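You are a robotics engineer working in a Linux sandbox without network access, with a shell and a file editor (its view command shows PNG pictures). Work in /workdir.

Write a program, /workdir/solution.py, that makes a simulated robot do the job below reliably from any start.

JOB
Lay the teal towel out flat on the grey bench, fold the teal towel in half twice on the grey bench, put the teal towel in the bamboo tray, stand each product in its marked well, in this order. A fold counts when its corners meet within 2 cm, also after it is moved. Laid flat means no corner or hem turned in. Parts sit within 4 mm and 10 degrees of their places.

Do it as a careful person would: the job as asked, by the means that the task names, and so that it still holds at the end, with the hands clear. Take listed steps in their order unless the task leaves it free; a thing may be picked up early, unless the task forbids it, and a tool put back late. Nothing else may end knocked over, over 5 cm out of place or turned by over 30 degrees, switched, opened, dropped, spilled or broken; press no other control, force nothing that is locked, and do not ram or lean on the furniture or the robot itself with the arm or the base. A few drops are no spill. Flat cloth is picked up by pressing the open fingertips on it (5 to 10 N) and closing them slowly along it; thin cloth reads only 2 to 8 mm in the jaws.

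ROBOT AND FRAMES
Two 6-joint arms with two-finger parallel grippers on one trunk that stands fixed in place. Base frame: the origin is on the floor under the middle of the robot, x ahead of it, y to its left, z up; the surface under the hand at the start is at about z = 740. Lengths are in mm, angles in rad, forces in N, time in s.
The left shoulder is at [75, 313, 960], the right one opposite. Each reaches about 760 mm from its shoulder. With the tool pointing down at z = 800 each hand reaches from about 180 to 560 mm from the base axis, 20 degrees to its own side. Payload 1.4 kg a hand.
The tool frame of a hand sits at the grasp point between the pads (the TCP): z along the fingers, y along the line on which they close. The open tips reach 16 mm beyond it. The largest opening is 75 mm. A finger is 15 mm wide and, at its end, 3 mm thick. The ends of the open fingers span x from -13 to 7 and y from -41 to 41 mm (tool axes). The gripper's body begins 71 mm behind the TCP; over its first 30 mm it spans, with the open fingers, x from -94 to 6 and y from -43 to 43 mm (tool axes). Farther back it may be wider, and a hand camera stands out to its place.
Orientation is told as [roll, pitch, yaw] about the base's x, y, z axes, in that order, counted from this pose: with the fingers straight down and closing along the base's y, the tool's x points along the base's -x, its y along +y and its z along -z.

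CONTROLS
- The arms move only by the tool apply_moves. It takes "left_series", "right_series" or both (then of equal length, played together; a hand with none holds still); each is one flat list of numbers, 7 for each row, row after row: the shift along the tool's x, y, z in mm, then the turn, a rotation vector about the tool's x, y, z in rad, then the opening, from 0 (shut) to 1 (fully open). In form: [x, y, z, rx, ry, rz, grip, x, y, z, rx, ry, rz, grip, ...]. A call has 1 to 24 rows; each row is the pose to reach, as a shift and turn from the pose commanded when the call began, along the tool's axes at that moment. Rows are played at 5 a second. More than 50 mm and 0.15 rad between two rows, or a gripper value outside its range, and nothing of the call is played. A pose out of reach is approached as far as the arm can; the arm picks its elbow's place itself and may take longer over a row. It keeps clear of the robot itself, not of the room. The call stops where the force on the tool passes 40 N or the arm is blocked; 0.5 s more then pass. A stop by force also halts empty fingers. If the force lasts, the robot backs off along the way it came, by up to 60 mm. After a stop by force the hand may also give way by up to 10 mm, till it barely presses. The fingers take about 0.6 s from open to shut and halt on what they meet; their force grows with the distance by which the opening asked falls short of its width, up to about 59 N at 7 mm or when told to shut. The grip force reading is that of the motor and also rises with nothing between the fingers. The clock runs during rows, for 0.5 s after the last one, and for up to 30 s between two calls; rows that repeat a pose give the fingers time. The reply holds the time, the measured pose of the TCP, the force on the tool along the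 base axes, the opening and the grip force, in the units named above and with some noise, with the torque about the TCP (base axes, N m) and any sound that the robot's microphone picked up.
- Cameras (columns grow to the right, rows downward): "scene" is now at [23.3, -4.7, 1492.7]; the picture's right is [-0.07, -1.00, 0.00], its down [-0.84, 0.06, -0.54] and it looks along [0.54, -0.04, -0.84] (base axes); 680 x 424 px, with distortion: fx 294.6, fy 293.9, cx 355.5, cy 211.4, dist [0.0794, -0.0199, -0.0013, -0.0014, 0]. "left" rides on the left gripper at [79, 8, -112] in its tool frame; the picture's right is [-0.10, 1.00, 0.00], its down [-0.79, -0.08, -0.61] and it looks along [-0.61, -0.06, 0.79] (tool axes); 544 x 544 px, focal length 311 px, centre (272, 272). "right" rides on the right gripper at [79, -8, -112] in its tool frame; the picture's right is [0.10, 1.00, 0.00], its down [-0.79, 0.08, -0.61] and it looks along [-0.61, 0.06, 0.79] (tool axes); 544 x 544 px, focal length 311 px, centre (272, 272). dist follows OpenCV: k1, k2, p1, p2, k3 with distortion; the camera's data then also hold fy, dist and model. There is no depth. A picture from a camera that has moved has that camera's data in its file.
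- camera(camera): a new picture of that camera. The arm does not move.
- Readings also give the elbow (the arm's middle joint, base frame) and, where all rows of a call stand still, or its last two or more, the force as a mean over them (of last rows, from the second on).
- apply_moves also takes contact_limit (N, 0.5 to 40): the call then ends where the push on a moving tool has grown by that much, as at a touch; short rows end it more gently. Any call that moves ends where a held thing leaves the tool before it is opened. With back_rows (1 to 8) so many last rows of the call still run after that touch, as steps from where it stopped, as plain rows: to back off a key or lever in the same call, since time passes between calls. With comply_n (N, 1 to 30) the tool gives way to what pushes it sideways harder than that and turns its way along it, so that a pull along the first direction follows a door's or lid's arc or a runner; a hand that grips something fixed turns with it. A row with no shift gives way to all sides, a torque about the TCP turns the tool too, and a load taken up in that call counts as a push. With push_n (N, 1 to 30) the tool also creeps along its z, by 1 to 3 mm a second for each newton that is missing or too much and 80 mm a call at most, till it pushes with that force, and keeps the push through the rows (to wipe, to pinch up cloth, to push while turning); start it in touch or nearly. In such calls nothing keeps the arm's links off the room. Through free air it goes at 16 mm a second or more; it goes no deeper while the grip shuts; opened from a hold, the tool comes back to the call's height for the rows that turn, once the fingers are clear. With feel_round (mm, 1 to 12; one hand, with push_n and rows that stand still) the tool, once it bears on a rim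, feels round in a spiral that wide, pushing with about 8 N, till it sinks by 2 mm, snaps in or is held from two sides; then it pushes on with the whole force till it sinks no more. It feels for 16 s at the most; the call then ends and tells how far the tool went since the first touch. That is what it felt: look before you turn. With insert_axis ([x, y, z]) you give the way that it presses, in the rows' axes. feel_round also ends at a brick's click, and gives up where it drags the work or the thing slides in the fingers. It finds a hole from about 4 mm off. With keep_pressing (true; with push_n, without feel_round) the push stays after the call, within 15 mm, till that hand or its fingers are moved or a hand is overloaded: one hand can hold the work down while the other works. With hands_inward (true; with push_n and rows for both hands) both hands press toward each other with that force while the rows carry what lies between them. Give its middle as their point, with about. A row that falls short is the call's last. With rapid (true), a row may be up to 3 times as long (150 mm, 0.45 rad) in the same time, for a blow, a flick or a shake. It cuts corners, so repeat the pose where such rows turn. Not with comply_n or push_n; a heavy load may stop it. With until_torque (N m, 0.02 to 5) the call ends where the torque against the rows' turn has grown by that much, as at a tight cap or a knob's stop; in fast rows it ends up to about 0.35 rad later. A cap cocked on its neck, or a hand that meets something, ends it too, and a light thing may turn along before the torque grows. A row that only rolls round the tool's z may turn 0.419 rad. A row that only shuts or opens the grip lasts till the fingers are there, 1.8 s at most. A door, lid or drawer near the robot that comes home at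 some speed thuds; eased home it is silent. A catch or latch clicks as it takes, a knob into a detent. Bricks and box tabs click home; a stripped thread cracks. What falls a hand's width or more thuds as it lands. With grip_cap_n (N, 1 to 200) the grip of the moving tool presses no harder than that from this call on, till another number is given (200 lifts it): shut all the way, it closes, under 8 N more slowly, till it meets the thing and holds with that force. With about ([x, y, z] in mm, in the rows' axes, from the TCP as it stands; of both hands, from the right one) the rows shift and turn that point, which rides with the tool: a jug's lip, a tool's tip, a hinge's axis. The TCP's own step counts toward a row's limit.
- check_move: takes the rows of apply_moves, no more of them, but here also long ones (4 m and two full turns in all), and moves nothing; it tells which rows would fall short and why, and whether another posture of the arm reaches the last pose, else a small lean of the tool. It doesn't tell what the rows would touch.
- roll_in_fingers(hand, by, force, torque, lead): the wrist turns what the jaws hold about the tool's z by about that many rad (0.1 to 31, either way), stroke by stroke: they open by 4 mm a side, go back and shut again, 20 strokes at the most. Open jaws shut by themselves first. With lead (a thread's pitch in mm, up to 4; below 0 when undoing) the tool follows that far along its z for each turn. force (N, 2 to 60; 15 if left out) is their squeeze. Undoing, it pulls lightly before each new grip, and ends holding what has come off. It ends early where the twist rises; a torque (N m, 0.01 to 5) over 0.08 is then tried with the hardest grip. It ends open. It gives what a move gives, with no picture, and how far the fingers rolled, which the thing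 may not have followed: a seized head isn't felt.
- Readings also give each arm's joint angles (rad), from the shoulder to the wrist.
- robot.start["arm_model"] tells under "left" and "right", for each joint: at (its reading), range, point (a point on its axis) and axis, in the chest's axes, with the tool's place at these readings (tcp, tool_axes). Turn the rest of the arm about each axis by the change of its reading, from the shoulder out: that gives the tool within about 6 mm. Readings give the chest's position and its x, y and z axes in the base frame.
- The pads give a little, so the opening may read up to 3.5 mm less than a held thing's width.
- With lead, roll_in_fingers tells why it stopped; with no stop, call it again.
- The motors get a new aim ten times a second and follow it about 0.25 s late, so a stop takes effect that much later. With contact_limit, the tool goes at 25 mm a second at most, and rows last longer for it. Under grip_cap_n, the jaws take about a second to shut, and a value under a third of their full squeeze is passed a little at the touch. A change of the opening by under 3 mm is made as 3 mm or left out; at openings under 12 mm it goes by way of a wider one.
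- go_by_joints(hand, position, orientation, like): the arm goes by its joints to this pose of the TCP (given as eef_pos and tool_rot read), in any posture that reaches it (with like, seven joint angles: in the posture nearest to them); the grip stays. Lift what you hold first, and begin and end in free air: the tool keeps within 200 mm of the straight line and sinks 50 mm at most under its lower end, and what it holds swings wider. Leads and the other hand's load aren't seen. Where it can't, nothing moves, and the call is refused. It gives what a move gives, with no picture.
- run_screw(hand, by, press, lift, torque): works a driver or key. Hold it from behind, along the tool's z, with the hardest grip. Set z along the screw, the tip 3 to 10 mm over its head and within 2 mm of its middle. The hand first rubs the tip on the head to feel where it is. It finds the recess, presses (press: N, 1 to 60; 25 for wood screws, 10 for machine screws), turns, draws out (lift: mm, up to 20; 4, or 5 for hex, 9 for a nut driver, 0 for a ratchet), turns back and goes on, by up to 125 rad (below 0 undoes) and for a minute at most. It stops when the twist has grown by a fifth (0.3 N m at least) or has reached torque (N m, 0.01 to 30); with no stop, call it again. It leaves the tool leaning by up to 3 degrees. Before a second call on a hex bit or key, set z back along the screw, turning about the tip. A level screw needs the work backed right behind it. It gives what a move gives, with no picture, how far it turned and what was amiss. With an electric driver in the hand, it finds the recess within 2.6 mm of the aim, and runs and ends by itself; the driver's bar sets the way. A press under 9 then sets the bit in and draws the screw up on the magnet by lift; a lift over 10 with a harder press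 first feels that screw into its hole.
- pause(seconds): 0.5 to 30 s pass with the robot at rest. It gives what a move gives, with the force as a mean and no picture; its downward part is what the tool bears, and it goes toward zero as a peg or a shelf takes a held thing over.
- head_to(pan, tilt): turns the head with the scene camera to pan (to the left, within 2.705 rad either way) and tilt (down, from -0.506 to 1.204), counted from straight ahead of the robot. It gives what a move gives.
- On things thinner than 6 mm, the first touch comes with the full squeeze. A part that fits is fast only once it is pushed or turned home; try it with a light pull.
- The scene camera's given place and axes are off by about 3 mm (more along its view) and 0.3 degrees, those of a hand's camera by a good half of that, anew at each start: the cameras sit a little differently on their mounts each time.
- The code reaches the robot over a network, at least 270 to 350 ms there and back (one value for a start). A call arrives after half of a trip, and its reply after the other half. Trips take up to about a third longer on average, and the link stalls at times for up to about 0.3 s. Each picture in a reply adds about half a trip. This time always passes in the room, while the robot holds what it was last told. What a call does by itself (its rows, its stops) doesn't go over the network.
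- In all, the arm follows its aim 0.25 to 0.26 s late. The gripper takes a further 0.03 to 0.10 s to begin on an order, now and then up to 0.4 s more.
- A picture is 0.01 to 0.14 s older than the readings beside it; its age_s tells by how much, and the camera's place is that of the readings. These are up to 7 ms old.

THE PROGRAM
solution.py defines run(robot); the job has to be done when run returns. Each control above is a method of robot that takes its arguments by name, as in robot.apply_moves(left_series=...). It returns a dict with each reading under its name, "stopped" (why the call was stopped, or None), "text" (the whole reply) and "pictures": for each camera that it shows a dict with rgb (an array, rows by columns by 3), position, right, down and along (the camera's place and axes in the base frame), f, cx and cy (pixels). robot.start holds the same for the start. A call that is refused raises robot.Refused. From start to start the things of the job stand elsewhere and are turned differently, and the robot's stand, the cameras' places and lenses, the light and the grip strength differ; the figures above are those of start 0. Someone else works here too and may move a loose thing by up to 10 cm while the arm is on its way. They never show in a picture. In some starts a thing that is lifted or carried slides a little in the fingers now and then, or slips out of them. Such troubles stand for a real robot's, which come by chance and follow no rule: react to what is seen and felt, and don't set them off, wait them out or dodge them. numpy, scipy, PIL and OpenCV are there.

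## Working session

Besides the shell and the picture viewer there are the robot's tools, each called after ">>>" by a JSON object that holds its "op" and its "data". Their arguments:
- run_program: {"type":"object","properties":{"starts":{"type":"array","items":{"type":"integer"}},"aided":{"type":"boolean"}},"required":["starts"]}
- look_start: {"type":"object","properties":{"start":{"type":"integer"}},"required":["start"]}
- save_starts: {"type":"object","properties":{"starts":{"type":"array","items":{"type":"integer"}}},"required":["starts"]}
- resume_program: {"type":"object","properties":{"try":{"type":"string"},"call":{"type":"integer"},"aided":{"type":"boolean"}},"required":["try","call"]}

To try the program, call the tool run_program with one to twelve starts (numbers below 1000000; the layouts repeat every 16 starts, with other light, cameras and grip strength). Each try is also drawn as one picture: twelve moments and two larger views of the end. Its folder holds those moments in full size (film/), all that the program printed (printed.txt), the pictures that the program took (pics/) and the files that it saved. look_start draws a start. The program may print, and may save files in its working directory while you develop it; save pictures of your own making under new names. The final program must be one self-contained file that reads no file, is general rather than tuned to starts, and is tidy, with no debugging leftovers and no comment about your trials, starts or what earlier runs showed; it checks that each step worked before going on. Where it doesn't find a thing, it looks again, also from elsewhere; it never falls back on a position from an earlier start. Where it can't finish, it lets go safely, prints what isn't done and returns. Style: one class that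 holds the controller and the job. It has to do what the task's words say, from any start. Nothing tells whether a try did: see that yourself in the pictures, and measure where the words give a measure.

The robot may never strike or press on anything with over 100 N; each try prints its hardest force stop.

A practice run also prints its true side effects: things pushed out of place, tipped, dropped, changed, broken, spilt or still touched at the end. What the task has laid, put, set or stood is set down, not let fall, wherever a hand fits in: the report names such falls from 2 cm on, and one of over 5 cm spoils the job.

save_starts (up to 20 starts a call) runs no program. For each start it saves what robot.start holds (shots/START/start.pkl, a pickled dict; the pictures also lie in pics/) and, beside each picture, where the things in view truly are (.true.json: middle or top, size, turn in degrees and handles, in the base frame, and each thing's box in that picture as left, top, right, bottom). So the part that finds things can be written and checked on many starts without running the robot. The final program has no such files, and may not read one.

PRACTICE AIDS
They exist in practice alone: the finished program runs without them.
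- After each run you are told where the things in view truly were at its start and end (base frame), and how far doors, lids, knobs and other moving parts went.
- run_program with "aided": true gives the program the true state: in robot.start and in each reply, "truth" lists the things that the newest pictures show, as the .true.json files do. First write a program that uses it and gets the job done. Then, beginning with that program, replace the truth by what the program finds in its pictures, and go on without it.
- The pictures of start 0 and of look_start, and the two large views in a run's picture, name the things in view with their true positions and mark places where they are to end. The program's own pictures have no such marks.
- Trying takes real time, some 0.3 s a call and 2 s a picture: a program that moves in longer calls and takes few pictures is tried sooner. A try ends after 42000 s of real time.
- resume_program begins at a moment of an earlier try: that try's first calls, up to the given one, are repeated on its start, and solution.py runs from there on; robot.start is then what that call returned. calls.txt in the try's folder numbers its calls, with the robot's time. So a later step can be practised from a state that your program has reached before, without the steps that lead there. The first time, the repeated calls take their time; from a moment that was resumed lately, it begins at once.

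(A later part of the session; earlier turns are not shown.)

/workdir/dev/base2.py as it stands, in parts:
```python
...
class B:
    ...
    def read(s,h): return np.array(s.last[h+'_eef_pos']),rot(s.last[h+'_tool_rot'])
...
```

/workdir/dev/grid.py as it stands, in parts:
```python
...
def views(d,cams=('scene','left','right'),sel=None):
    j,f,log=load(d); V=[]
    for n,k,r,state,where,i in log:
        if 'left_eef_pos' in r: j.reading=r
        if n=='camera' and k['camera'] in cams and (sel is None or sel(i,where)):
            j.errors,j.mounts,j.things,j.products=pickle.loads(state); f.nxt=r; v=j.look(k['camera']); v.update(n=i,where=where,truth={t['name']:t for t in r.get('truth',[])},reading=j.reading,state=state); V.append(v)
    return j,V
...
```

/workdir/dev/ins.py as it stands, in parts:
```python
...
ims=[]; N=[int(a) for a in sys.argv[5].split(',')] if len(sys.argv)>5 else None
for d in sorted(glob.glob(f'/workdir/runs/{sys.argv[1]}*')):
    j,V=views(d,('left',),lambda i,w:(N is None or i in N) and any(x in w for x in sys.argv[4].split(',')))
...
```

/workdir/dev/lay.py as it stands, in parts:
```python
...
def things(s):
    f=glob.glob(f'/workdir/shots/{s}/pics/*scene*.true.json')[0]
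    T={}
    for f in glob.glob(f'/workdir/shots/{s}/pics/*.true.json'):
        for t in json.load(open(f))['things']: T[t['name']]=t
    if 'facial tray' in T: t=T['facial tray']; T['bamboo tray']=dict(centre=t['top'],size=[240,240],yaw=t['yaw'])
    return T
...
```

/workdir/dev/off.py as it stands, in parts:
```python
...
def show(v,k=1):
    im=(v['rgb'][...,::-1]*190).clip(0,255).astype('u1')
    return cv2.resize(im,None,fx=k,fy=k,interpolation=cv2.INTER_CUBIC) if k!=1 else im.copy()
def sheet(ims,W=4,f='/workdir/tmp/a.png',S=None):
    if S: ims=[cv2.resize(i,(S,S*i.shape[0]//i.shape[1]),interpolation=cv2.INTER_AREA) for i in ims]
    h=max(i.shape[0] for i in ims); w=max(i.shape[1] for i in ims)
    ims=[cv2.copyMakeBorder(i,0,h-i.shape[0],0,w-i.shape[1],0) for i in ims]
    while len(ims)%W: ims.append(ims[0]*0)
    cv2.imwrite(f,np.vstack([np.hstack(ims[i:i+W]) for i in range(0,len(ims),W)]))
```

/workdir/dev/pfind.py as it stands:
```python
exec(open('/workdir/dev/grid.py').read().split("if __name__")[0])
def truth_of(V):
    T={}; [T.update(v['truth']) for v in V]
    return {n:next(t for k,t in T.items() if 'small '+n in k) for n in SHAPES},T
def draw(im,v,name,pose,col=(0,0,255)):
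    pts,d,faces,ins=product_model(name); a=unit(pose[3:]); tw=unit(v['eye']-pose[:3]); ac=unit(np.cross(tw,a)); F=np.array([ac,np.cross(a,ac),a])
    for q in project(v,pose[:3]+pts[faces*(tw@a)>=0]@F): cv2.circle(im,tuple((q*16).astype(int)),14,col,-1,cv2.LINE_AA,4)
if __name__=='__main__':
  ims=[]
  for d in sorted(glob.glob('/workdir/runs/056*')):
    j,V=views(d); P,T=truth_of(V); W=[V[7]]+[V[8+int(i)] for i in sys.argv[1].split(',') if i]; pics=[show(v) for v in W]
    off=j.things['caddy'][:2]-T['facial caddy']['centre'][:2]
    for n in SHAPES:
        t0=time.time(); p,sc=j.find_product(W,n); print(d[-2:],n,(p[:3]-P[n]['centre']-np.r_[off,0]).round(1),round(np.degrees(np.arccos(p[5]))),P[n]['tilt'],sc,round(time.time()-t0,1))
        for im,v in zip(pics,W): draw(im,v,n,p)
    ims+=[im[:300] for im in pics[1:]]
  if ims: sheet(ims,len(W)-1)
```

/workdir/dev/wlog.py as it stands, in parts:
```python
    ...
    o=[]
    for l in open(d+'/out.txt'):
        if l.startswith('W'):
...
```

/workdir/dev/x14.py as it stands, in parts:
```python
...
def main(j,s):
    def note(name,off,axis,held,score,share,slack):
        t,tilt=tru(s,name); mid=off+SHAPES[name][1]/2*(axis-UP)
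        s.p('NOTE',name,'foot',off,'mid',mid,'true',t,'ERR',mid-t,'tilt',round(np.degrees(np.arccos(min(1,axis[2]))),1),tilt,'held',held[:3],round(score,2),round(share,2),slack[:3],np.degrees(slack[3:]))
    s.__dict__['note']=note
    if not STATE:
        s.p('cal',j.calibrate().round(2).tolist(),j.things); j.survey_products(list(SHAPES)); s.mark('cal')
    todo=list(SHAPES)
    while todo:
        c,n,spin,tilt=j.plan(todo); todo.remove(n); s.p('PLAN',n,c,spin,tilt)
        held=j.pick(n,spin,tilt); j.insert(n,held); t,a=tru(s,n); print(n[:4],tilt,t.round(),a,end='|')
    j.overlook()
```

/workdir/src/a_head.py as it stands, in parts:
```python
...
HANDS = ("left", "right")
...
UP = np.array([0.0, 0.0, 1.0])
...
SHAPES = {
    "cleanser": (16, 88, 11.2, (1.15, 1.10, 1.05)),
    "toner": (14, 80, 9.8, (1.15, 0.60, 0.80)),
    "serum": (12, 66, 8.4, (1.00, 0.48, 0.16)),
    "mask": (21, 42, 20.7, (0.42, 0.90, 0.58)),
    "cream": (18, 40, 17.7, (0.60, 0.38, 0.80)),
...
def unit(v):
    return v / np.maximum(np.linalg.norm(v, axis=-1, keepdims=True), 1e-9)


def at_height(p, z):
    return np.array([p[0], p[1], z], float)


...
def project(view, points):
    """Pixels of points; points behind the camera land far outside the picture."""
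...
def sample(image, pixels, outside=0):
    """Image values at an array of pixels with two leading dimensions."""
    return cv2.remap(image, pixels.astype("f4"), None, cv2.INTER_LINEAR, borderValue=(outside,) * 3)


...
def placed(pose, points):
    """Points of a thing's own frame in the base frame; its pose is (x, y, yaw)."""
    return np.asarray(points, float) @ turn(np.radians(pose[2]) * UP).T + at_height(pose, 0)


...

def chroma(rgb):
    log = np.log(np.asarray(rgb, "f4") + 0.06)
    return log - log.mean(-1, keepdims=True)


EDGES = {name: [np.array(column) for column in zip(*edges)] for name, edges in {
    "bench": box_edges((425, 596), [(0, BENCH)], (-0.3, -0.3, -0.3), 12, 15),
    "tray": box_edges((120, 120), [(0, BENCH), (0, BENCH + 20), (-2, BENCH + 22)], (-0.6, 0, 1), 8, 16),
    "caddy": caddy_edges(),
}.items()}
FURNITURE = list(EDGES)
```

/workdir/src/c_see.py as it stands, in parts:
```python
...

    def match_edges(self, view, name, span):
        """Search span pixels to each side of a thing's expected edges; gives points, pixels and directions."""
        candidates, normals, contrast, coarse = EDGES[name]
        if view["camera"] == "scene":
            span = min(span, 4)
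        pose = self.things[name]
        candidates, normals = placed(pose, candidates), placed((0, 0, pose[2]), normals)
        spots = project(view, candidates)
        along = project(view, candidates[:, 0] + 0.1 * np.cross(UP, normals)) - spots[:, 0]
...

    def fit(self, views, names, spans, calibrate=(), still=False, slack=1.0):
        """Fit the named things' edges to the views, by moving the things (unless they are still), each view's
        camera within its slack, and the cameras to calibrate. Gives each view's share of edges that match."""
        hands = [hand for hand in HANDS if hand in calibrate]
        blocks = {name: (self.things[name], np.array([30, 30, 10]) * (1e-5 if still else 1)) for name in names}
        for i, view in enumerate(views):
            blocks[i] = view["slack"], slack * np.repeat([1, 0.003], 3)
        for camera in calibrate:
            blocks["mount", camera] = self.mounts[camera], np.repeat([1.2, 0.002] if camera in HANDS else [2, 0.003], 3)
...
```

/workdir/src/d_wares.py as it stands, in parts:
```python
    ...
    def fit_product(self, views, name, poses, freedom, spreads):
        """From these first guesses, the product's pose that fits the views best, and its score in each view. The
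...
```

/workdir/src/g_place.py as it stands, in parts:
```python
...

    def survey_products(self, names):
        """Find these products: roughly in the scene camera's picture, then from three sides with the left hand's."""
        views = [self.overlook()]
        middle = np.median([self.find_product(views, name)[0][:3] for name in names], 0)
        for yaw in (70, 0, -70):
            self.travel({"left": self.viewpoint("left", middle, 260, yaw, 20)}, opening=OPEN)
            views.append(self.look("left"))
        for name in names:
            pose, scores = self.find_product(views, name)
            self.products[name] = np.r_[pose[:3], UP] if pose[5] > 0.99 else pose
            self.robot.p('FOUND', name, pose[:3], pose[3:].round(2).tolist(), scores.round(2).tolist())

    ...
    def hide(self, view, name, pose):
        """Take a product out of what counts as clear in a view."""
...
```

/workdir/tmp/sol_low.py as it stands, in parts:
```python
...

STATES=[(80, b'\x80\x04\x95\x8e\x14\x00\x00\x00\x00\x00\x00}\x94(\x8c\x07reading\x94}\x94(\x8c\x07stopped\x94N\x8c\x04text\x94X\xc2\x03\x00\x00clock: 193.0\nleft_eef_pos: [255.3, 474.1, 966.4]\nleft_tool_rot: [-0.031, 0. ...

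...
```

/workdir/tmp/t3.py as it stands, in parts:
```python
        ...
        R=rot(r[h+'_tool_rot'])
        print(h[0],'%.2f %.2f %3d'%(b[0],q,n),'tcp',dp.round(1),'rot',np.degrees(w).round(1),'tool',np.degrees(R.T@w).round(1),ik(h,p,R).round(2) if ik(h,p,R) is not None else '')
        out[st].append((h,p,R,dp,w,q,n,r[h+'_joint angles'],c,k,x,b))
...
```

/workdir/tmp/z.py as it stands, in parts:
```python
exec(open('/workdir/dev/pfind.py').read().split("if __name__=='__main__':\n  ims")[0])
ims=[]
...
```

View /workdir/tmp/a.png

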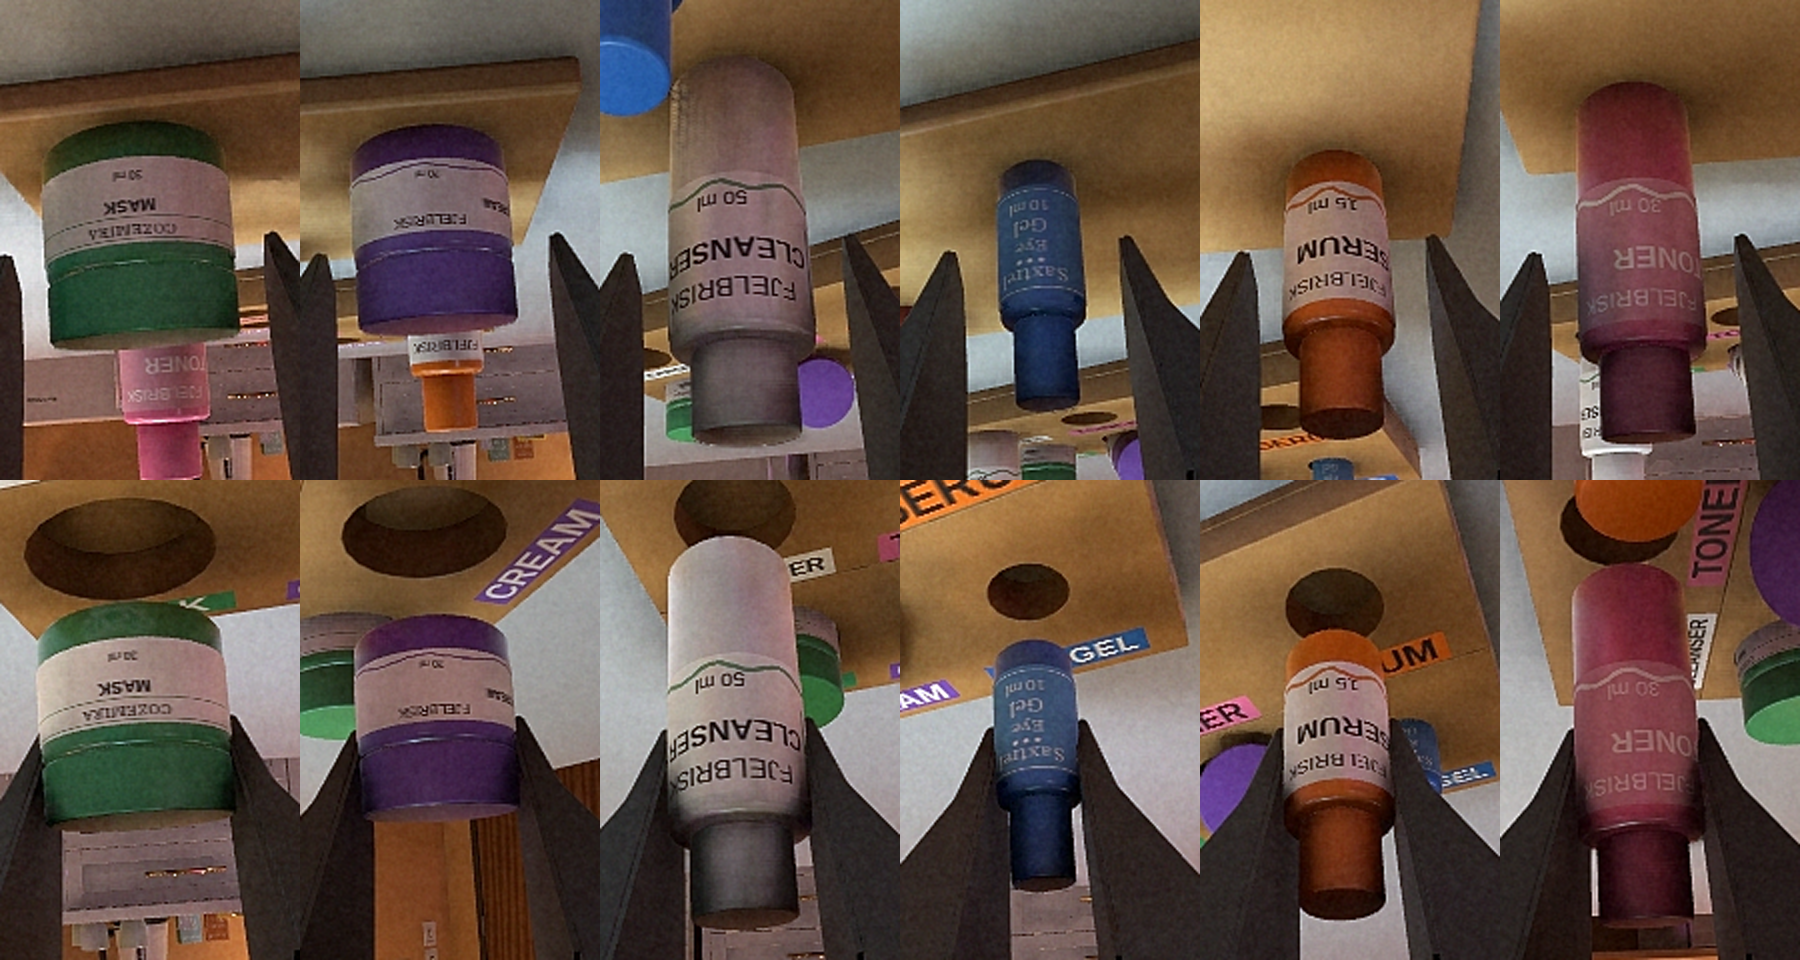

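```bash
cd /workdir; python3 - <<'E'
import re
p='src/c_see.py'; s=open(p).read()
a=s.index("    def match_edges"); b=s.index("    def fit(self")
s=s[:a]+'''    def trace(self, view, spots, across, span, contrast=None):
        """Search span pixels to each side of these spots for an edge with the given contrast, or with any. Gives
        the edges' pixels, where one was found, and where the spot is in plain view."""
        step = max(0.5, span / 20)
        offsets = np.arange(-span - 3 * step, span + 3.1 * step, step)
        pixels = spots[:, None] + offsets[:, None] * across[:, None]
        light = sample(cv2.GaussianBlur(view["rgb"] ** 2, (0, 0), 1.4 * step), pixels)
        clear = sample(view["clear"], pixels) > 0.99
        rise = (light[:, 4:] - light[:, :-4]) * (clear[:, 4:] & clear[:, :-4])[..., None]
        if contrast is None:
            weight = 0.7 / (light[:, 5:-1] + light[:, 1:-5] + 0.03)
            steps = [np.linalg.norm(weight * part, axis=2) for part in (rise[:, :-2], rise[:, 1:-1], rise[:, 2:])]
        else:
            steps = [(contrast[:, None] * part).sum(2) for part in (rise[:, :-2], rise[:, 1:-1], rise[:, 2:])]
        before, peak, after = steps
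        offsets, rows = offsets[3:-3], np.arange(len(spots))
        strong = (peak >= before) & (peak > after) & (peak > 0.05) & (before > 0) & (after > 0)
        best = (strong * np.minimum(peak, 0.3) * (1 - 0.5 * (offsets / span) ** 2)).argmax(1)
        before, peak, after = before[rows, best], peak[rows, best], after[rows, best]
        shift = offsets[best] + step / 2 * (before - after) / np.minimum(before - 2 * peak + after, -1e-6)
        visible = clear[:, len(offsets) // 2 + 3]
        return spots + shift[:, None] * across, strong[rows, best] & visible, visible

    def match_edges(self, view, name, span):
        """Search for a thing's expected edges; gives points, pixels and directions, and how many are in view."""
        candidates, normals, contrast, coarse = EDGES[name]
        if view["camera"] == "scene":
            span = min(span, 4)
        pose = self.things[name]
        candidates, normals = placed(pose, candidates), placed((0, 0, pose[2]), normals)
        spots = project(view, candidates)
        along = project(view, candidates[:, 0] + 0.1 * np.cross(UP, normals)) - spots[:, 0]
        across = unit(along[:, ::-1] * [1, -1])
        across *= np.sign(((project(view, candidates[:, 0] + 0.1 * normals) - spots[:, 0]) * across).sum(1))[:, None]
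        outermost = np.arange(len(spots)), (spots * across[:, None]).sum(2).argmax(1)
        pixels, found, visible = self.trace(view, spots[outermost], across, span, contrast)
        visible &= coarse | (span <= 8)
        if name == "bench" and view["camera"] == "scene":
            visible &= normals[:, 0] > -0.5  # the robot's own deck hides the near edge
        found &= visible
        return candidates[outermost][found], pixels[found], across[found], visible.sum()

'''+s[b:]
open(p,'w').write(s)
p='src/a_head.py'; s=open(p).read()
s=s.replace('''def chroma(rgb):''','''def product_outline(name, pose, eye):
    """Points on a product's outline as seen from the eye, and the outline's normals there."""
    radius, height, cap, _ = SHAPES[name]
    axis = unit(pose[3:])
    across = unit(np.cross(eye - pose[:3], axis))
    towards = np.cross(axis, across)
    distance = (eye - pose[:3]) @ towards
    points, normals = [], []
    for z in np.arange(3, height - 1, 2.0):
        if not height - NECK[name][1] < z < height - NECK[name][0]:
            r = cap if z >= height - NECK[name][0] else radius
            for side in (-1, 1):
                normals.append(r / distance * towards + side * np.sqrt(max(0, 1 - (r / distance) ** 2)) * across)
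                points.append(pose[:3] + (z - height / 2) * axis + r * normals[-1])
    for end, r, rounding in ((-1, radius, ROUND[0]), (1, cap, ROUND[1])):
        for angle in np.radians(np.arange(4, 360, 8)):
            out = np.cos(angle) * across + np.sin(angle) * towards
            point = pose[:3] + end * (height / 2 - rounding) * axis + (r - rounding) * out
            if ((eye - point) @ out) * ((eye - point) @ axis) * end < 0:
                normal = unit(np.cross(np.cross(axis, out), eye - point))
                normals.append(normal * np.sign(normal @ (out + end * axis)))
                points.append(point + rounding * normals[-1])
    return np.array(points), np.array(normals)


NECK = {"cleanser": (16, 26), "toner": (15, 25), "serum": (15, 24), "eye gel": (13, 22), "mask": (11, 16), "cream": (11, 16)}
ROUND = [2.0, 0.8]


def chroma(rgb):''')
open(p,'w').write(s)
p='src/d_wares.py'; s=open(p).read()
s+='''
    def refine_product(self, views, name, guess, freedom, spans):
        """Fit a product's outline to the views; the rows of freedom are the likely changes of the guessed pose.
        Gives the pose and the share of the outline that matches."""
        amounts = np.zeros(len(freedom))
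        for span in spans:
            pose, system, slope, counts = guess + amounts @ freedom, np.eye(len(freedom)), amounts.copy(), np.zeros(2)
            for view in views:
                points, normals = product_outline(name, pose, view["eye"])
                spots = project(view, points)
                push = np.stack([project(view, points + 0.01 * d) - spots for d in np.eye(3)], 1) / 0.01
                across = unit((normals[..., None] * push).sum(1))
                pixels, found, visible = self.trace(view, spots, across, span)
                error, push = ((spots - pixels) * across).sum(1), (push * across[:, None]).sum(2)
                jacobian = np.c_[push, push * ((points - pose[:3]) @ pose[3:])[:, None]] @ freedom.T
                weight = found * (1 + (error / (0.5 * span)) ** 2) ** -2 / (0.6 * span) ** 2
                system += jacobian.T @ (jacobian * weight[:, None])
                slope += jacobian.T @ (weight * error)
                counts += (found & (abs(error) < 0.8)).sum(), visible.sum()
                view["dbg"] = spots, pixels, found, visible
            amounts -= np.linalg.solve(system, slope)
        pose = guess + amounts @ freedom
        return np.r_[pose[:3], unit(pose[3:])], counts[0] / max(counts[1], 20)
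'''
open(p,'w').write(s)
E
cat > dev/held.py <<'E'
"evaluate product fits against truth on insertion runs"
exec(open('/workdir/dev/pfind.py').read().split("if __name__=='__main__':\n  ims")[0])
np.set_printoptions(precision=1)
def episodes(d):
    j,V=views(d,('left',),lambda i,w:'pick' in w or 'insert' in w)
    names=[l.split(' ')[1].replace('eye','eye gel') for l in open(d+'/out.txt') if l.startswith('PLAN')]
    return j,[(n,V[6*i:6*i+6]) for i,n in enumerate(names)]
def true_in(j,v,n):
    "true pose of the product in the view's own frame, by way of the caddy"
    j.errors,j.mounts,j.things,j.products=pickle.loads(v['state']); P=next(t for k,t in v['truth'].items() if 'small '+n in k); c=v['truth']['facial caddy']
    keep=v['clear'].copy()
    for k,t in v['truth'].items():
        for m in SHAPES:
            if 'small '+m in k: j.hide(v,m,np.r_[t['centre'],UP]+np.r_[j.things['caddy'][:2]-c['centre'][:2],0,0,0,0])
    share=j.fit([v],['caddy'],(40,24,14,8,5,3,2),slack=3)[0]; v['clear']=keep
    return placed(j.things['caddy'],placed((0,0,-c['yaw']),np.array(P['centre'])-at_height(c['centre'],0))),P['tilt'],share
def marks(v):
    k=3; im=show(v,k); s,p,f,vis=v['dbg']
    for a,b,ff,vv in zip(s,p,f,vis):
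        if vv: cv2.circle(im,tuple(((a+.5)*k*16-8).astype(int)),20,(0,255,0) if ff and np.linalg.norm(a-b)<.8 else (0,0,255),-1,cv2.LINE_AA,4)
    return im[120*k:340*k,215*k:335*k]
if __name__=='__main__':
  ims=[]
  for d in sorted(glob.glob(f'/workdir/runs/{sys.argv[1]}*')):
    j,E=episodes(d)
    for n,V in E:
        if V[2]['reading']['left_finger_gap']<5: continue
        j.errors,j.mounts,j.things,j.products=pickle.loads(V[0]['state']); g=j.products[n]
        g=j.fit_product(V[:1],n,g[None],np.eye(6)[:2],(4,2,.7))[0]; F=np.diag([5,5,5,.005,.005,.005])
        a,sa=j.refine_product(V[:1],n,g,F,(4,3,2,2,2)); b,sb=j.refine_product(V[1:2],n,a,F,(8,6,4,3,2,2,2)); c,sc=j.refine_product(V[:2],n,b,F,(3,2,2,2))
        p,R=V[1]['tool']; own=lambda q,p,R:np.r_[(q[:3]-p)@R,q[3:]@R]; H=[own(q,p,R) for q in(a,b,c)]; T=[];M=[];S=[]
        for v in V[2:5]:
            t,tilt,share=true_in(j,v,n); p,R=v['tool']; S.append(share)
            if share>.6 and t[2]-SHAPES[n][1]/2>762: T.append((t-p)@R)
            h=H[2]*[1,0,1,1,0,1]; g=np.r_[p+R@h[:3],R@h[3:]]; pivot = np.r_[np.cross(R[:, 1], g[:3] - p), np.cross(R[:, 1], g[3:])]
            F=np.r_[np.c_[R.T*[[4],[1.5],[4]],np.zeros((3,3))],[pivot*float(sys.argv[2])],[np.r_[0,0,0,R[:,1]*.01]]]
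            q,sq=j.refine_product([v],n,g,F,(8,6,4,3,2,2,2)); M.append(np.r_[own(q,p,R)[:3],sq])
        ims.append(marks(V[3]))
        if not T: print('no truth',S); continue
        T=np.mean(T,0); W=V[1]['tool'][1]; x=unit(at_height(-W[:,0],0)); Fr=W.T@np.array([x,np.cross(UP,x),UP]).T
        print(d[-1],n[:4],'hover',(H[0][:3]-T)@Fr,'grasp',(H[1][:3]-T)@Fr,'both',(H[2][:3]-T)@Fr,'%.2f %.2f'%(sa,sb),'| held',*[(m[:3]-T)@Fr for m in M],'%.2f'%M[1][3],'%.2f'%min(S))
  sheet(ims[:15],5,S=360)
E
python3 dev/held.py 057 0.01
```

```text
0 eye  hover [ 0.1 -0.2 -0.5] grasp [-0.4  0.3  0.7] both [-1.2  0.2  0.7] 0.92 0.92 | held [-0.4  0.5  0.4] [-0.4  0.3 -0.1] [-0.7 -1.  -0.9] 0.93 0.85
0 crea hover [ 1.4 -0.7 -1.1] grasp [ 0.7 -1.2 -0.1] both [ 0.4 -1.  -0.1] 0.90 0.87 | held [ 0.9  0.4 -0.2] [ 1.   0.1 -0.1] [-2.7  0.4  1.3] 0.88 0.87
0 seru hover [ 0.7 -0.   0.9] grasp [ 2.4 -0.3  1. ] both [ 1.2 -0.2  1. ] 0.73 0.76 | held [1.4 0.8 2.3] [0.8 0.9 0.2] [ 1.   1.1 -0.1] 0.78 0.28
0 mask hover [ 0.6  0.4 -1.1] grasp [ 0.6  1.3 -0.6] both [ 0.3  1.2 -0.6] 0.80 0.89 | held [ 1.3  1.1 -0. ] [0.9 1.  0.6] [0.6 0.9 0.3] 0.77 0.88
0 clea hover [-0.7  0.3 -0.6] grasp [-0.9  0.  -0.4] both [-1.1  0.2 -0.4] 0.83 0.83 | held [0.2 0.  0.6] [0.4 0.4 0.7] [0.4 0.2 0.6] 0.67 0.83
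1 mask hover [1.3 0.8 0.6] grasp [0.5 0.8 0.7] both [1.  0.8 0.6] 0.81 0.86 | held [0.7 0.4 0.6] [0.5 0.2 0.6] [0.3 0.1 0.2] 0.77 0.17
1 crea hover [-1.2  0.4 -1.5] grasp [-1.8 -0.4 -1.8] both [-1.  -0.3 -2. ] 0.86 0.91 | held [ 0.3  0.3 -3.1] [ 0.   0.2 -0.3] [-0.3 -0.2  0.1] 0.84 0.84
1 clea hover [-0.2  1.2  0.2] grasp [-0.3  1.1 -0. ] both [-0.2  1.1 -0. ] 0.82 0.84 | held [ 0.8 -0.   0.1] [0.7 0.  0. ] [0.4 0.  0.4] 0.86 0.92
1 eye  hover [-0.6  0.8  0.4] grasp [-0.3  1.   0.4] both [-0.8  0.9  0.6] 0.94 0.94 | held [ 0.1 -0.1  0.9] [-0.3  0.4  0.2] [-1.2  0.1  0.9] 0.88 0.84
1 seru hover [-1.1  0.7  2.2] grasp [-0.4 -0.2  1.4] both [-0.5 -0.   1.5] 0.85 0.83 | held [-0.2  0.1  1.2] [-0.6  0.   0.8] [-0.8 -0.4  1.5] 0.79 0.93
1 tone hover [ 1.   0.8 -0.3] grasp [ 1.4  1.1 -0.8] both [ 1.6  1.  -0.8] 0.88 0.87 | held [ 1.6  0.8 -0.3] [1.7 0.1 0.2] [0.7 0.4 0.3] 0.86 0.63
2 eye  hover [-0.2  0.9  0.6] grasp [-0.4  0.5  0.1] both [0.3 0.7 0.1] 0.96 0.92 | held [-1.3  0.7 -0.4] [-0.9  0.8  0.1] [-0.8  0.6  0. ] 0.87 0.16
2 crea hover [-0.8 -0.1 -0. ] grasp [-1.3 -0.7 -0.6] both [-0.2 -0.5 -0.8] 0.88 0.92 | held [ 0.   0.5 -0.2] [-0.4  0.2 -0. ] [-0.2  0.4 -0.2] 0.69 0.87
2 mask hover [-0.5 -0.1  0.1] grasp [-0.3  1.  -0.8] both [-0.   1.  -0.8] 0.84 0.81 | held [ 0.3 -0.3 -0. ] [ 0.2 -0.2  0.4] [-0.1 -0.7  0.4] 0.83 0.90
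2 seru hover [-5.  -0.4 -0.2] grasp [-1.2 -0.4 -2.8] both [-1.  -0.6 -2.9] 0.63 0.72 | held [ 0.1  0.3 -2.4] [-2.7 -0.4 -2. ] [ 4.7 -0.2 -3.4] 0.33 0.93
2 tone hover [ 1.2 -0.2 -1.5] grasp [ 0.6 -0.4 -1.3] both [ 1.  -0.3 -1.5] 0.90 0.86 | held [0.6 0.4 0.4] [-0.6  0.5  0.5] [0.1 0.6 0.5] 0.74 0.93
2 clea hover [-1.6  0.6  1.1] grasp [-1.6 -0.1  0.2] both [-1.   0.   0.2] 0.79 0.75 | held [0.3 0.7 0.6] [ 0.   0.2 -0.1] [0.3 0.9 0.8] 0.90 0.84
no truth [np.float64(0.23115577889447236), np.float64(0.18592964824120603), np.float64(0.13440860215053763)]
3 clea hover [16.2  0.5 -1. ] grasp [10.8  0.2  0.7] both [10.7  0.2  0.6] 0.52 0.42 | held [ 7.4 -0.7  0.1] [ 7.  -0.9  0.1] [ 9.9 -0.3  0.4] 0.59 0.30
3 crea hover [8.6 1.1 0.1] grasp [10.1  1.7 -1.2] both [10.   1.5 -1.2] 0.45 0.55 | held [10.3  1.9 -1.7] [ 8.7  1.8 -1. ] [11.2  0.8 -1.6] 0.50 0.13
no truth [np.float64(0.2119205298013245), np.float64(0.13836477987421383), np.float64(0.08609271523178808)]
no truth [np.float64(0.175), np.float64(0.18333333333333332), np.float64(0.14285714285714285)]
no truth [np.float64(0.24867724867724866), np.float64(0.16908212560386474), np.float64(0.16267942583732056)]
```

View /workdir/tmp/a.png

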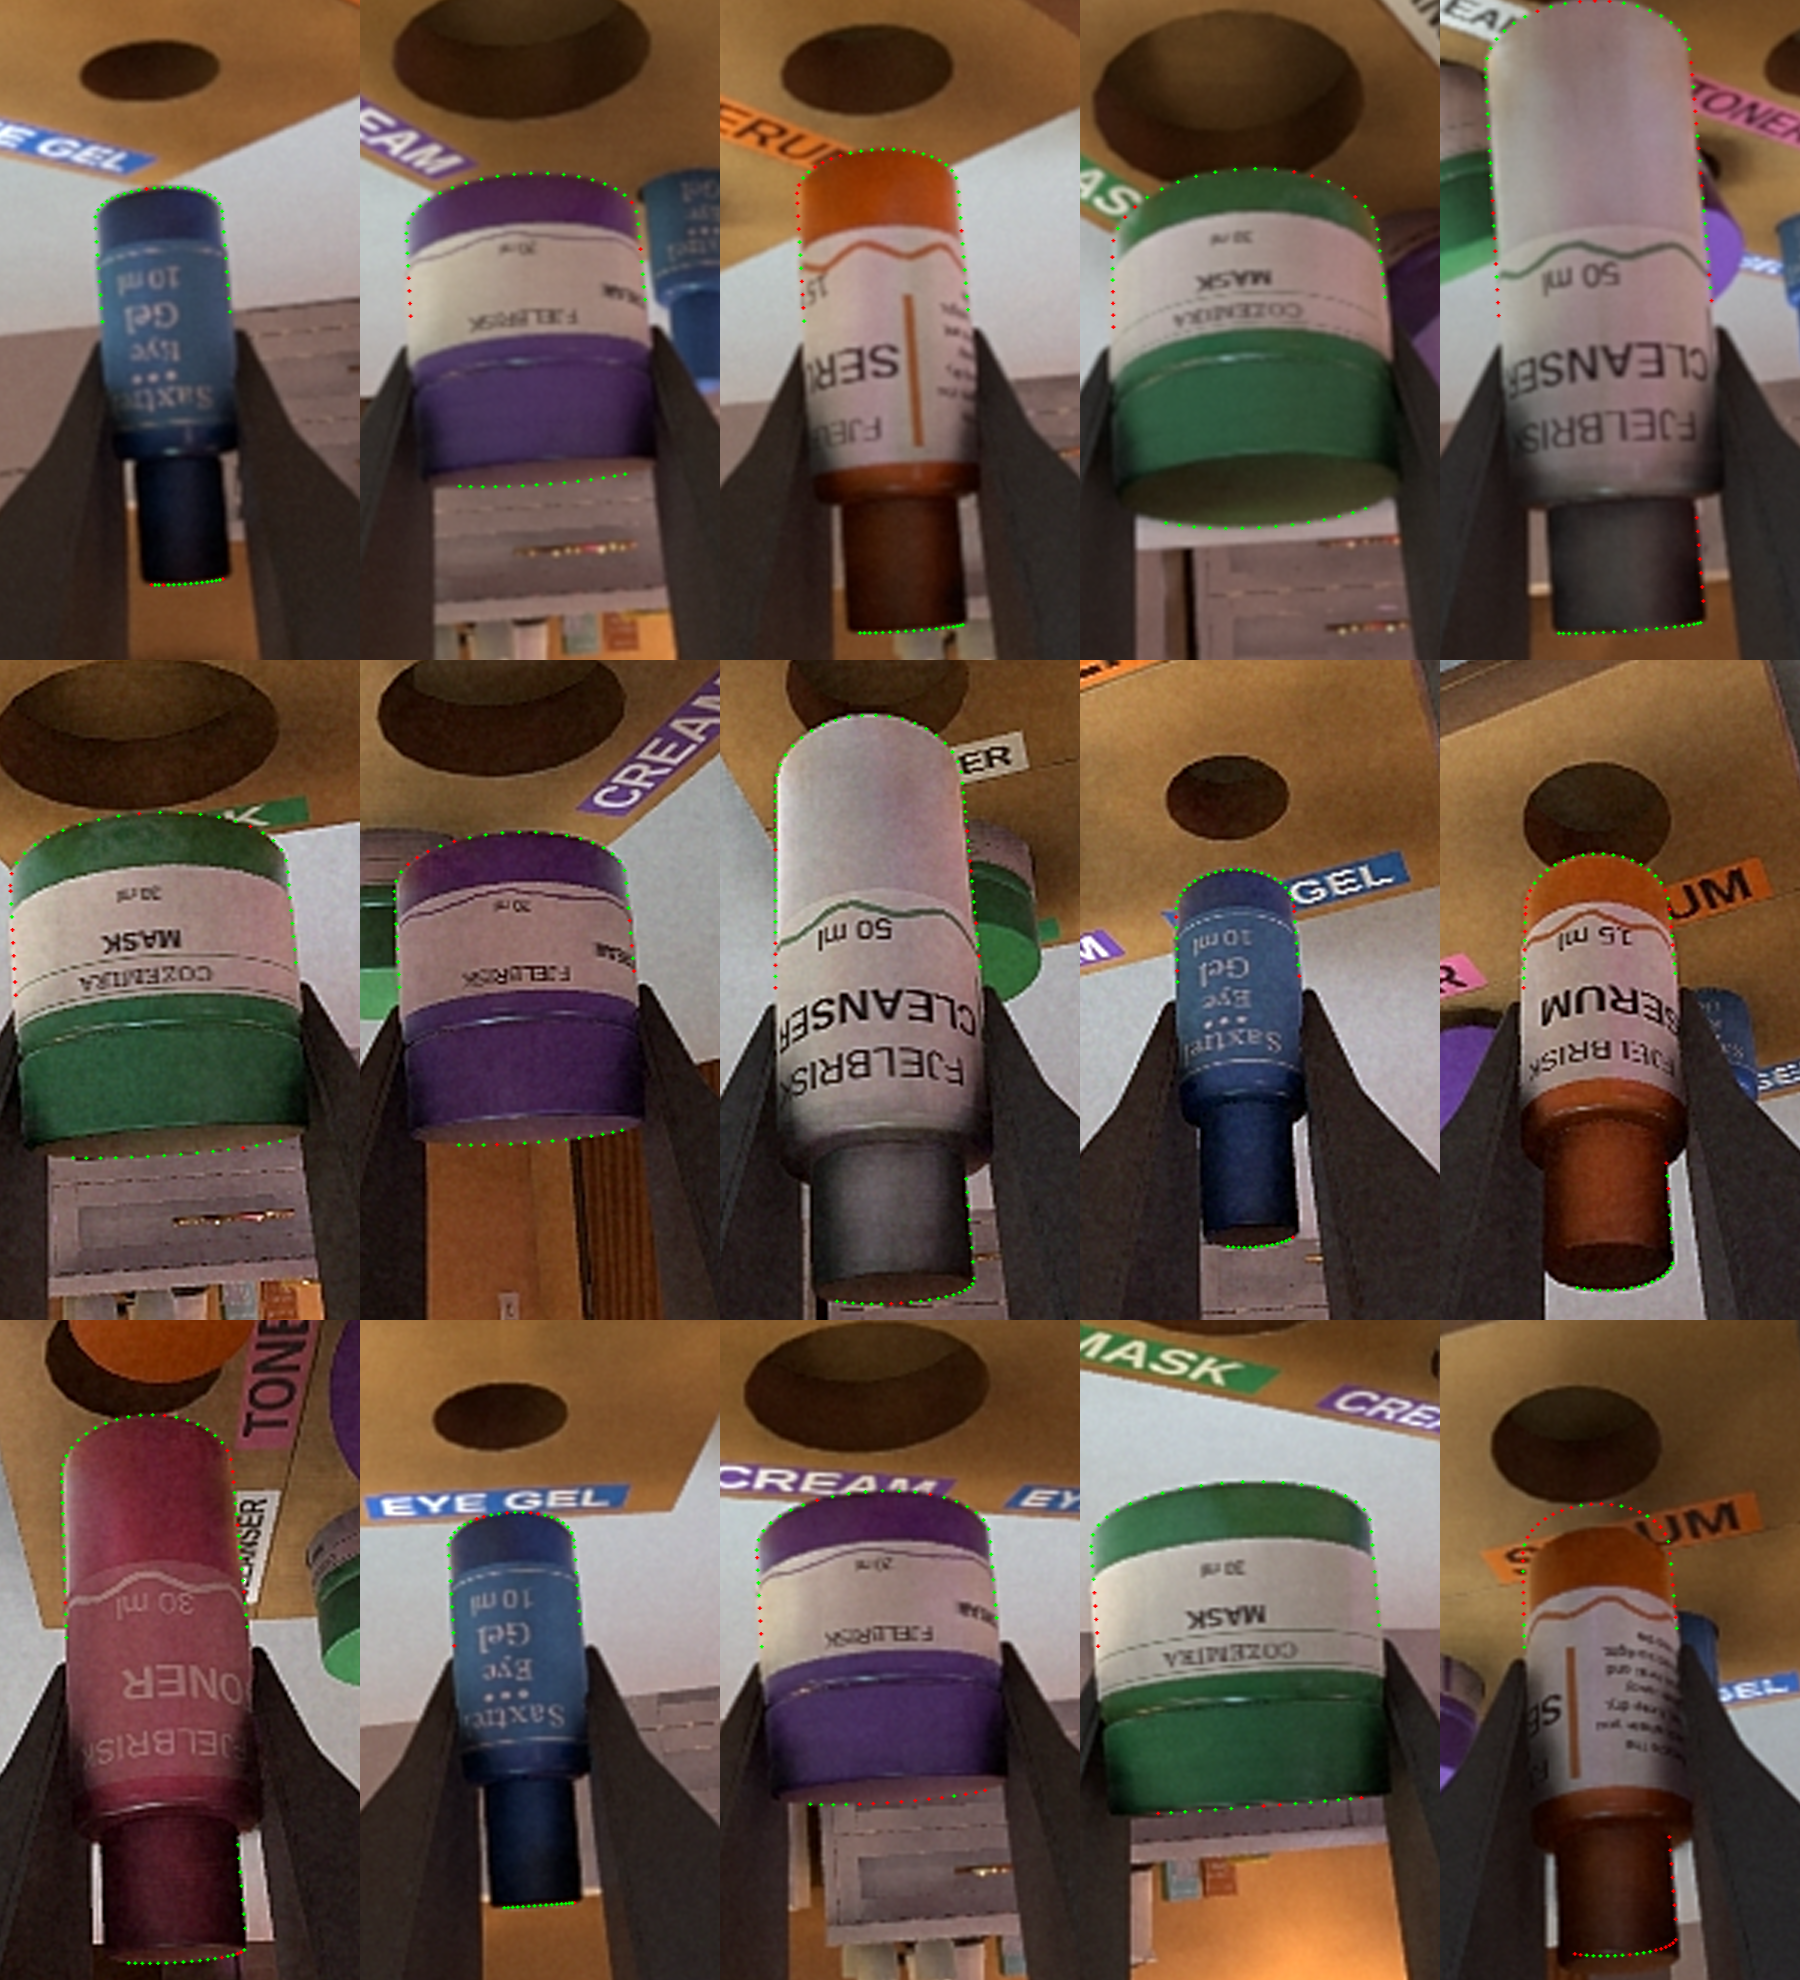

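```bash
cd /workdir; cat > tmp/z.py <<'E'
exec(open('/workdir/dev/held.py').read().split("if __name__=='__main__':\n  ims=[]\n  for d in sorted(glob.glob(f")[0])
ims=[]
j,E=episodes('/workdir/runs/057_start3')
for n,V in E[:2]:
  for v in (V[0],V[1],V[2]):
    print(v['focal'],v['centre'],v['dist'],v['rgb'].shape, (v['given'][0]-v['read'][0])@v['read'][1])
    true_in(j,v,n); im=show(v); 
    for q in project(v,placed(j.things['caddy'],EDGES['caddy'][0][:,1])): cv2.circle(im,tuple(q.astype(int)),1,(0,0,255),-1)
    ims.append(im)
print(j.errors,j.mounts)
sheet(ims,3)
E
python3 tmp/z.py
```

```text
[311.3 311.3] [271.5 271.5] [0, 0, 0, 0, 0] (544, 544, 3) [  79.     6.8 -113.1]
[311.3 311.3] [271.5 271.5] [0, 0, 0, 0, 0] (544, 544, 3) [  79.     7.2 -112.9]
[311.3 311.3] [271.5 271.5] [0, 0, 0, 0, 0] (544, 544, 3) [  79.2    7.2 -113.3]
[311.3 311.3] [271.5 271.5] [0, 0, 0, 0, 0] (544, 544, 3) [  79.     6.9 -113.1]
[311.3 311.3] [271.5 271.5] [0, 0, 0, 0, 0] (544, 544, 3) [  78.9    7.4 -113.1]
[311.3 311.3] [271.5 271.5] [0, 0, 0, 0, 0] (544, 544, 3) [  78.5    7.  -113. ]
{'left': array([ 0. ,  0. , -0. ,  0.1,  0. , -0.1,  0. , -0. , -0. , -0. ]), 'right': array([-0.,  0., -0.,  0.,  0., -0., -0., -0., -0.,  0.])} {'left': array([-0.9,  0.3,  0.3, -0. ,  0. ,  0. ]), 'right': array([ 0.1, -0.5, -0.1,  0. , -0. , -0. ]), 'scene': array([-0. ,  4.2,  4.5, -0. ,  0. , -0. ])}
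```

View /workdir/tmp/a.png

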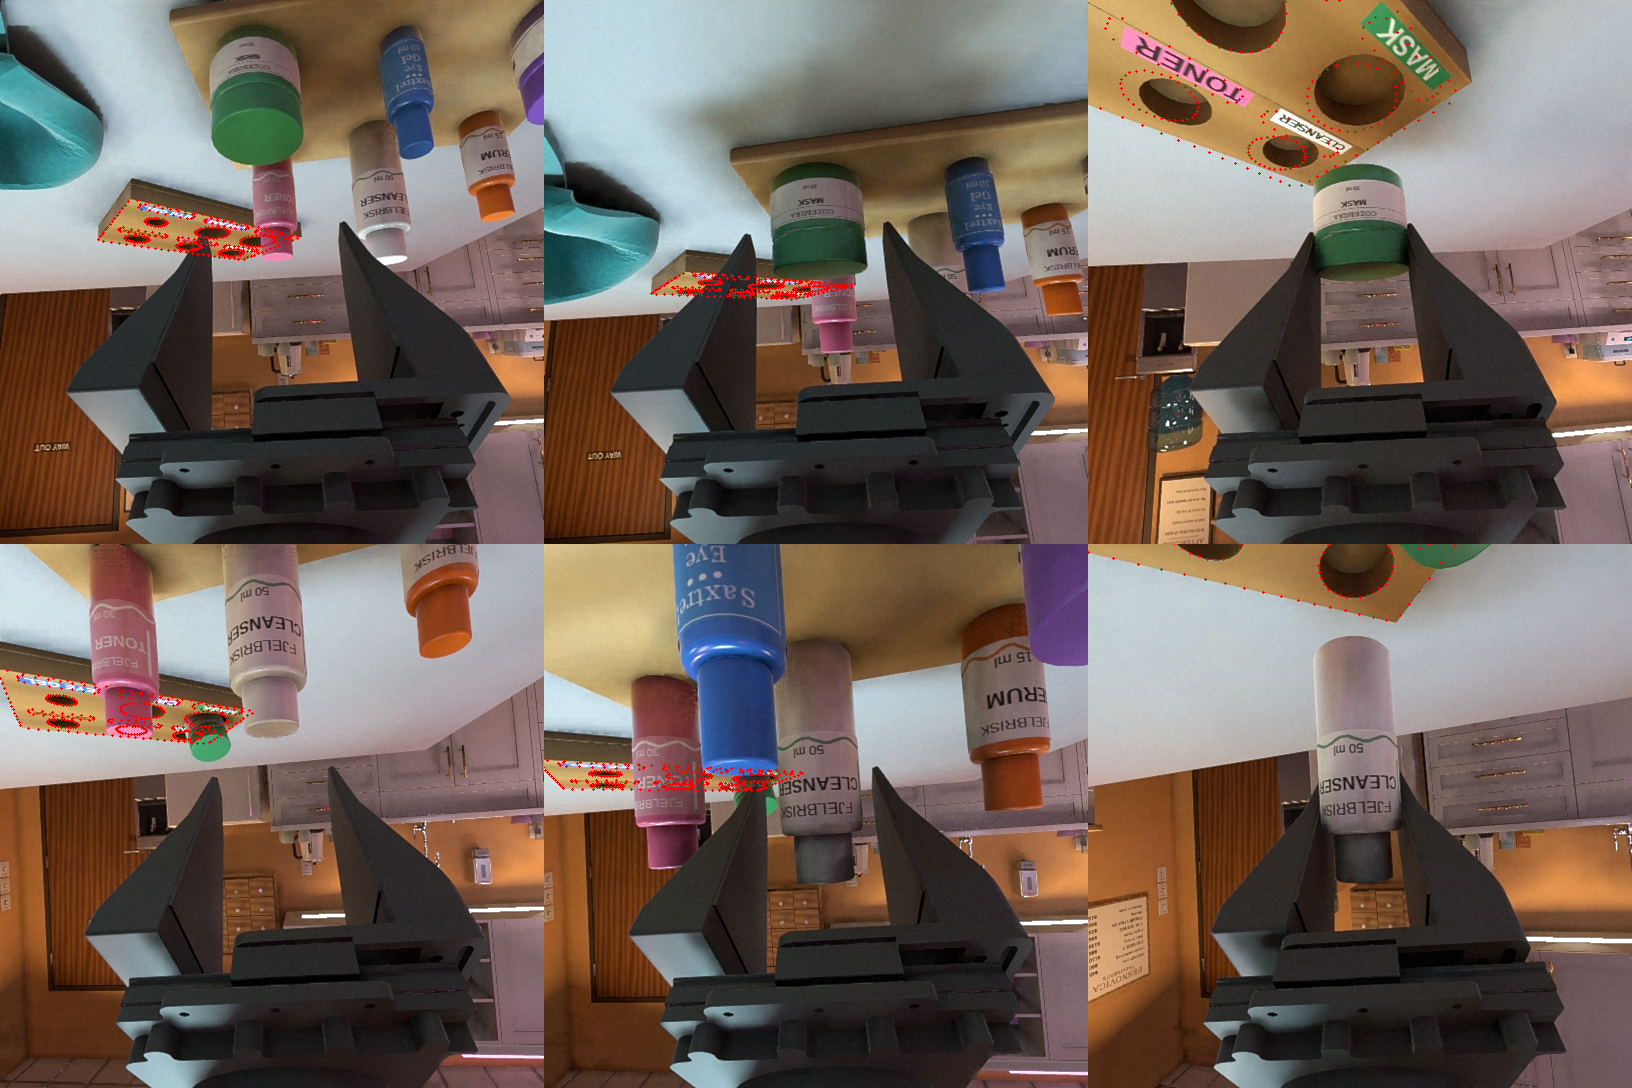

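```bash
cd /workdir; cat > tmp/z.py <<'E'
exec(open('/workdir/dev/held.py').read().split("if __name__=='__main__':\n  ims=[]\n  for d in sorted(glob.glob(f")[0])
np.set_printoptions(precision=2)
for d in sorted(glob.glob('/workdir/runs/057*')):
    j,V=views(d,sel=lambda i,w:'calibrate' in w or 'survey_products' in w); P,T=truth_of(V)
    print(d[-2:],[v['camera'][0] for v in V],np.degrees(j.errors['left']))
    def report():
        out=[]
        for v in V[-3:]:
            e=[]
            for n in SHAPES:
                g=np.r_[P[n]['centre'],UP]; q=j.fit_product([v],n,g[None],np.diag([1,1,.6,0,0,0]),(5,2.5,1.2))[0]
                q,s=j.refine_product([v],n,q,np.diag([5,5,5,.005,.005,.005]),(4,3,2,2,2))
                if s>.65: e.append(q[:3]-g[:3])
            out.append(np.median(e,0).round(1))
        print('   ',*out,j.things['caddy']-[*T['facial caddy']['centre'][:2],T['facial caddy']['yaw']%360],j.things['bench'])
    report()
    print('   ',j.fit(V,FURNITURE,(14,8,5,3,2,2),HANDS+('scene',)),np.degrees(j.errors['left'])); report(); print('   ',[v['slack'][:3].round(1).tolist() for v in V if v['camera']=='left'])
E
python3 tmp/z.py
```

```text
t0 ['s', 'l', 'r', 'l', 'r', 'l', 'r', 's', 'l', 'l', 'l'] [-0.16 -0.94  1.47 -1.53 -0.28 -1.74 -0.38  0.31 -0.1   0.17]
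    [-3.  -1.7  1.4] [-0.9 -1.4 -0.7] [-1.8 -2.7 -0.2] [ 0.36 -2.38 -0.01] [602.41 -56.81   0.14]
    [0.96 0.98 0.86 0.96 0.95 0.98 0.87 0.96 0.95 0.89 0.93] [ 0.15 -1.26  1.85 -1.82 -0.49 -1.49 -0.25  0.15 -0.5  -0.65]
    [-0.6 -0.3  0.6] [ 0.7 -0.1 -0.5] [ 1.1 -1.9 -1.9] [-0.16 -0.41 -0.07] [600.72 -53.75  -0.01]
    [[-0.4, 0.4, 0.7], [0.0, 0.1, -0.0], [0.2, -0.7, -0.1], [0.0, 0.2, 0.0], [0.3, 0.0, 0.3], [-0.1, -0.3, -1.0]]
t1 ['s', 'l', 'r', 'l', 'r', 'l', 'r', 's', 'l', 'l', 'l'] [-0.02 -0.47  0.57  0.29 -0.82  3.51 -0.54  0.15 -0.12 -0.09]
    [-3.3  1.8  0.8] [-3.5  1.   1.3] [-4.4 -0.4  0.7] [-2.48 -1.36 -0.05] [598.77 -54.77   0.  ]
    [0.95 0.97 0.91 0.98 0.81 0.99 0.97 0.94 0.97 0.95 0.92] [ 0.25 -0.63  0.72  0.09 -1.01  3.73 -0.28  0.15 -0.23 -0.71]
    [-1.8  1.  -0. ] [-3.   0.7  1.4] [-1.8  0.5 -0.5] [-2.08  0.26 -0.07] [598.75 -52.9   -0.06]
    [[0.0, 1.0, 0.3], [0.6, 0.2, 0.3], [-0.1, -0.5, -0.3], [-0.2, -0.2, 0.0], [-0.1, -0.5, 0.3], [-0.4, -0.3, -0.6]]
t2 ['s', 'l', 'r', 'l', 'r', 'l', 'r', 's', 'l', 'l', 'l'] [-0.81 -0.    0.02  1.96  1.14  0.91 -0.58  0.08 -0.47 -0.25]
    [-8.5  0.8  1.2] [-8.6  0.6  2. ] [-10.1  -0.    0.3] [-8.66 -2.33 -0.61] [590.2  -54.53  -0.24]
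    [0.94 0.97 0.89 0.97 0.77 0.99 0.94 0.94 0.98 0.96 0.89] [-0.52 -0.28  0.41  1.7   0.9   1.14 -0.54  0.13 -0.35 -0.76]
    [-8.3  1.2  0.2] [-9.1  1.5  1.5] [-8.   1.  -0.5] [-8.37 -0.39 -0.66] [590.4  -52.21  -0.29]
    [[0.1, 0.3, 0.4], [0.5, 0.2, 0.3], [-0.2, -0.3, -0.3], [-0.3, -0.2, 0.1], [-0.3, -0.3, 0.3], [-0.3, -0.3, -0.7]]
t3 ['s', 'l', 'r', 'l', 'r', 'l', 'r', 's', 'l', 'l', 'l'] [ 0.34  2.54 -2.73  3.48  0.58 -4.43  0.02 -0.08 -0.14 -0.36]
    [-3.2 -6.4  3.7] [-5.2  0.4  6.5] [-2.6  6.8  4.1] [-6.45 -3.1   0.24] [596.84 -58.41   0.04]
    [0.96 0.98 0.84 0.95 0.99 0.99 0.95 0.97 0.97 0.91 0.77] [ 0.46  1.59 -1.28  2.97  0.44 -4.22 -0.64 -0.13  0.21 -0.33]
    [-8.  -3.6  1.7] [-9.2  1.7  2.8] [-7.5  2.6  1.4] [-7.52  0.33  0.28] [595.65 -53.97   0.05]
    [[0.5, 0.3, 0.3], [-0.2, 0.1, 0.3], [0.9, -0.3, 0.5], [-0.1, 0.1, -0.1], [-0.3, 0.5, -0.9], [-0.4, -0.9, -0.3]]
```

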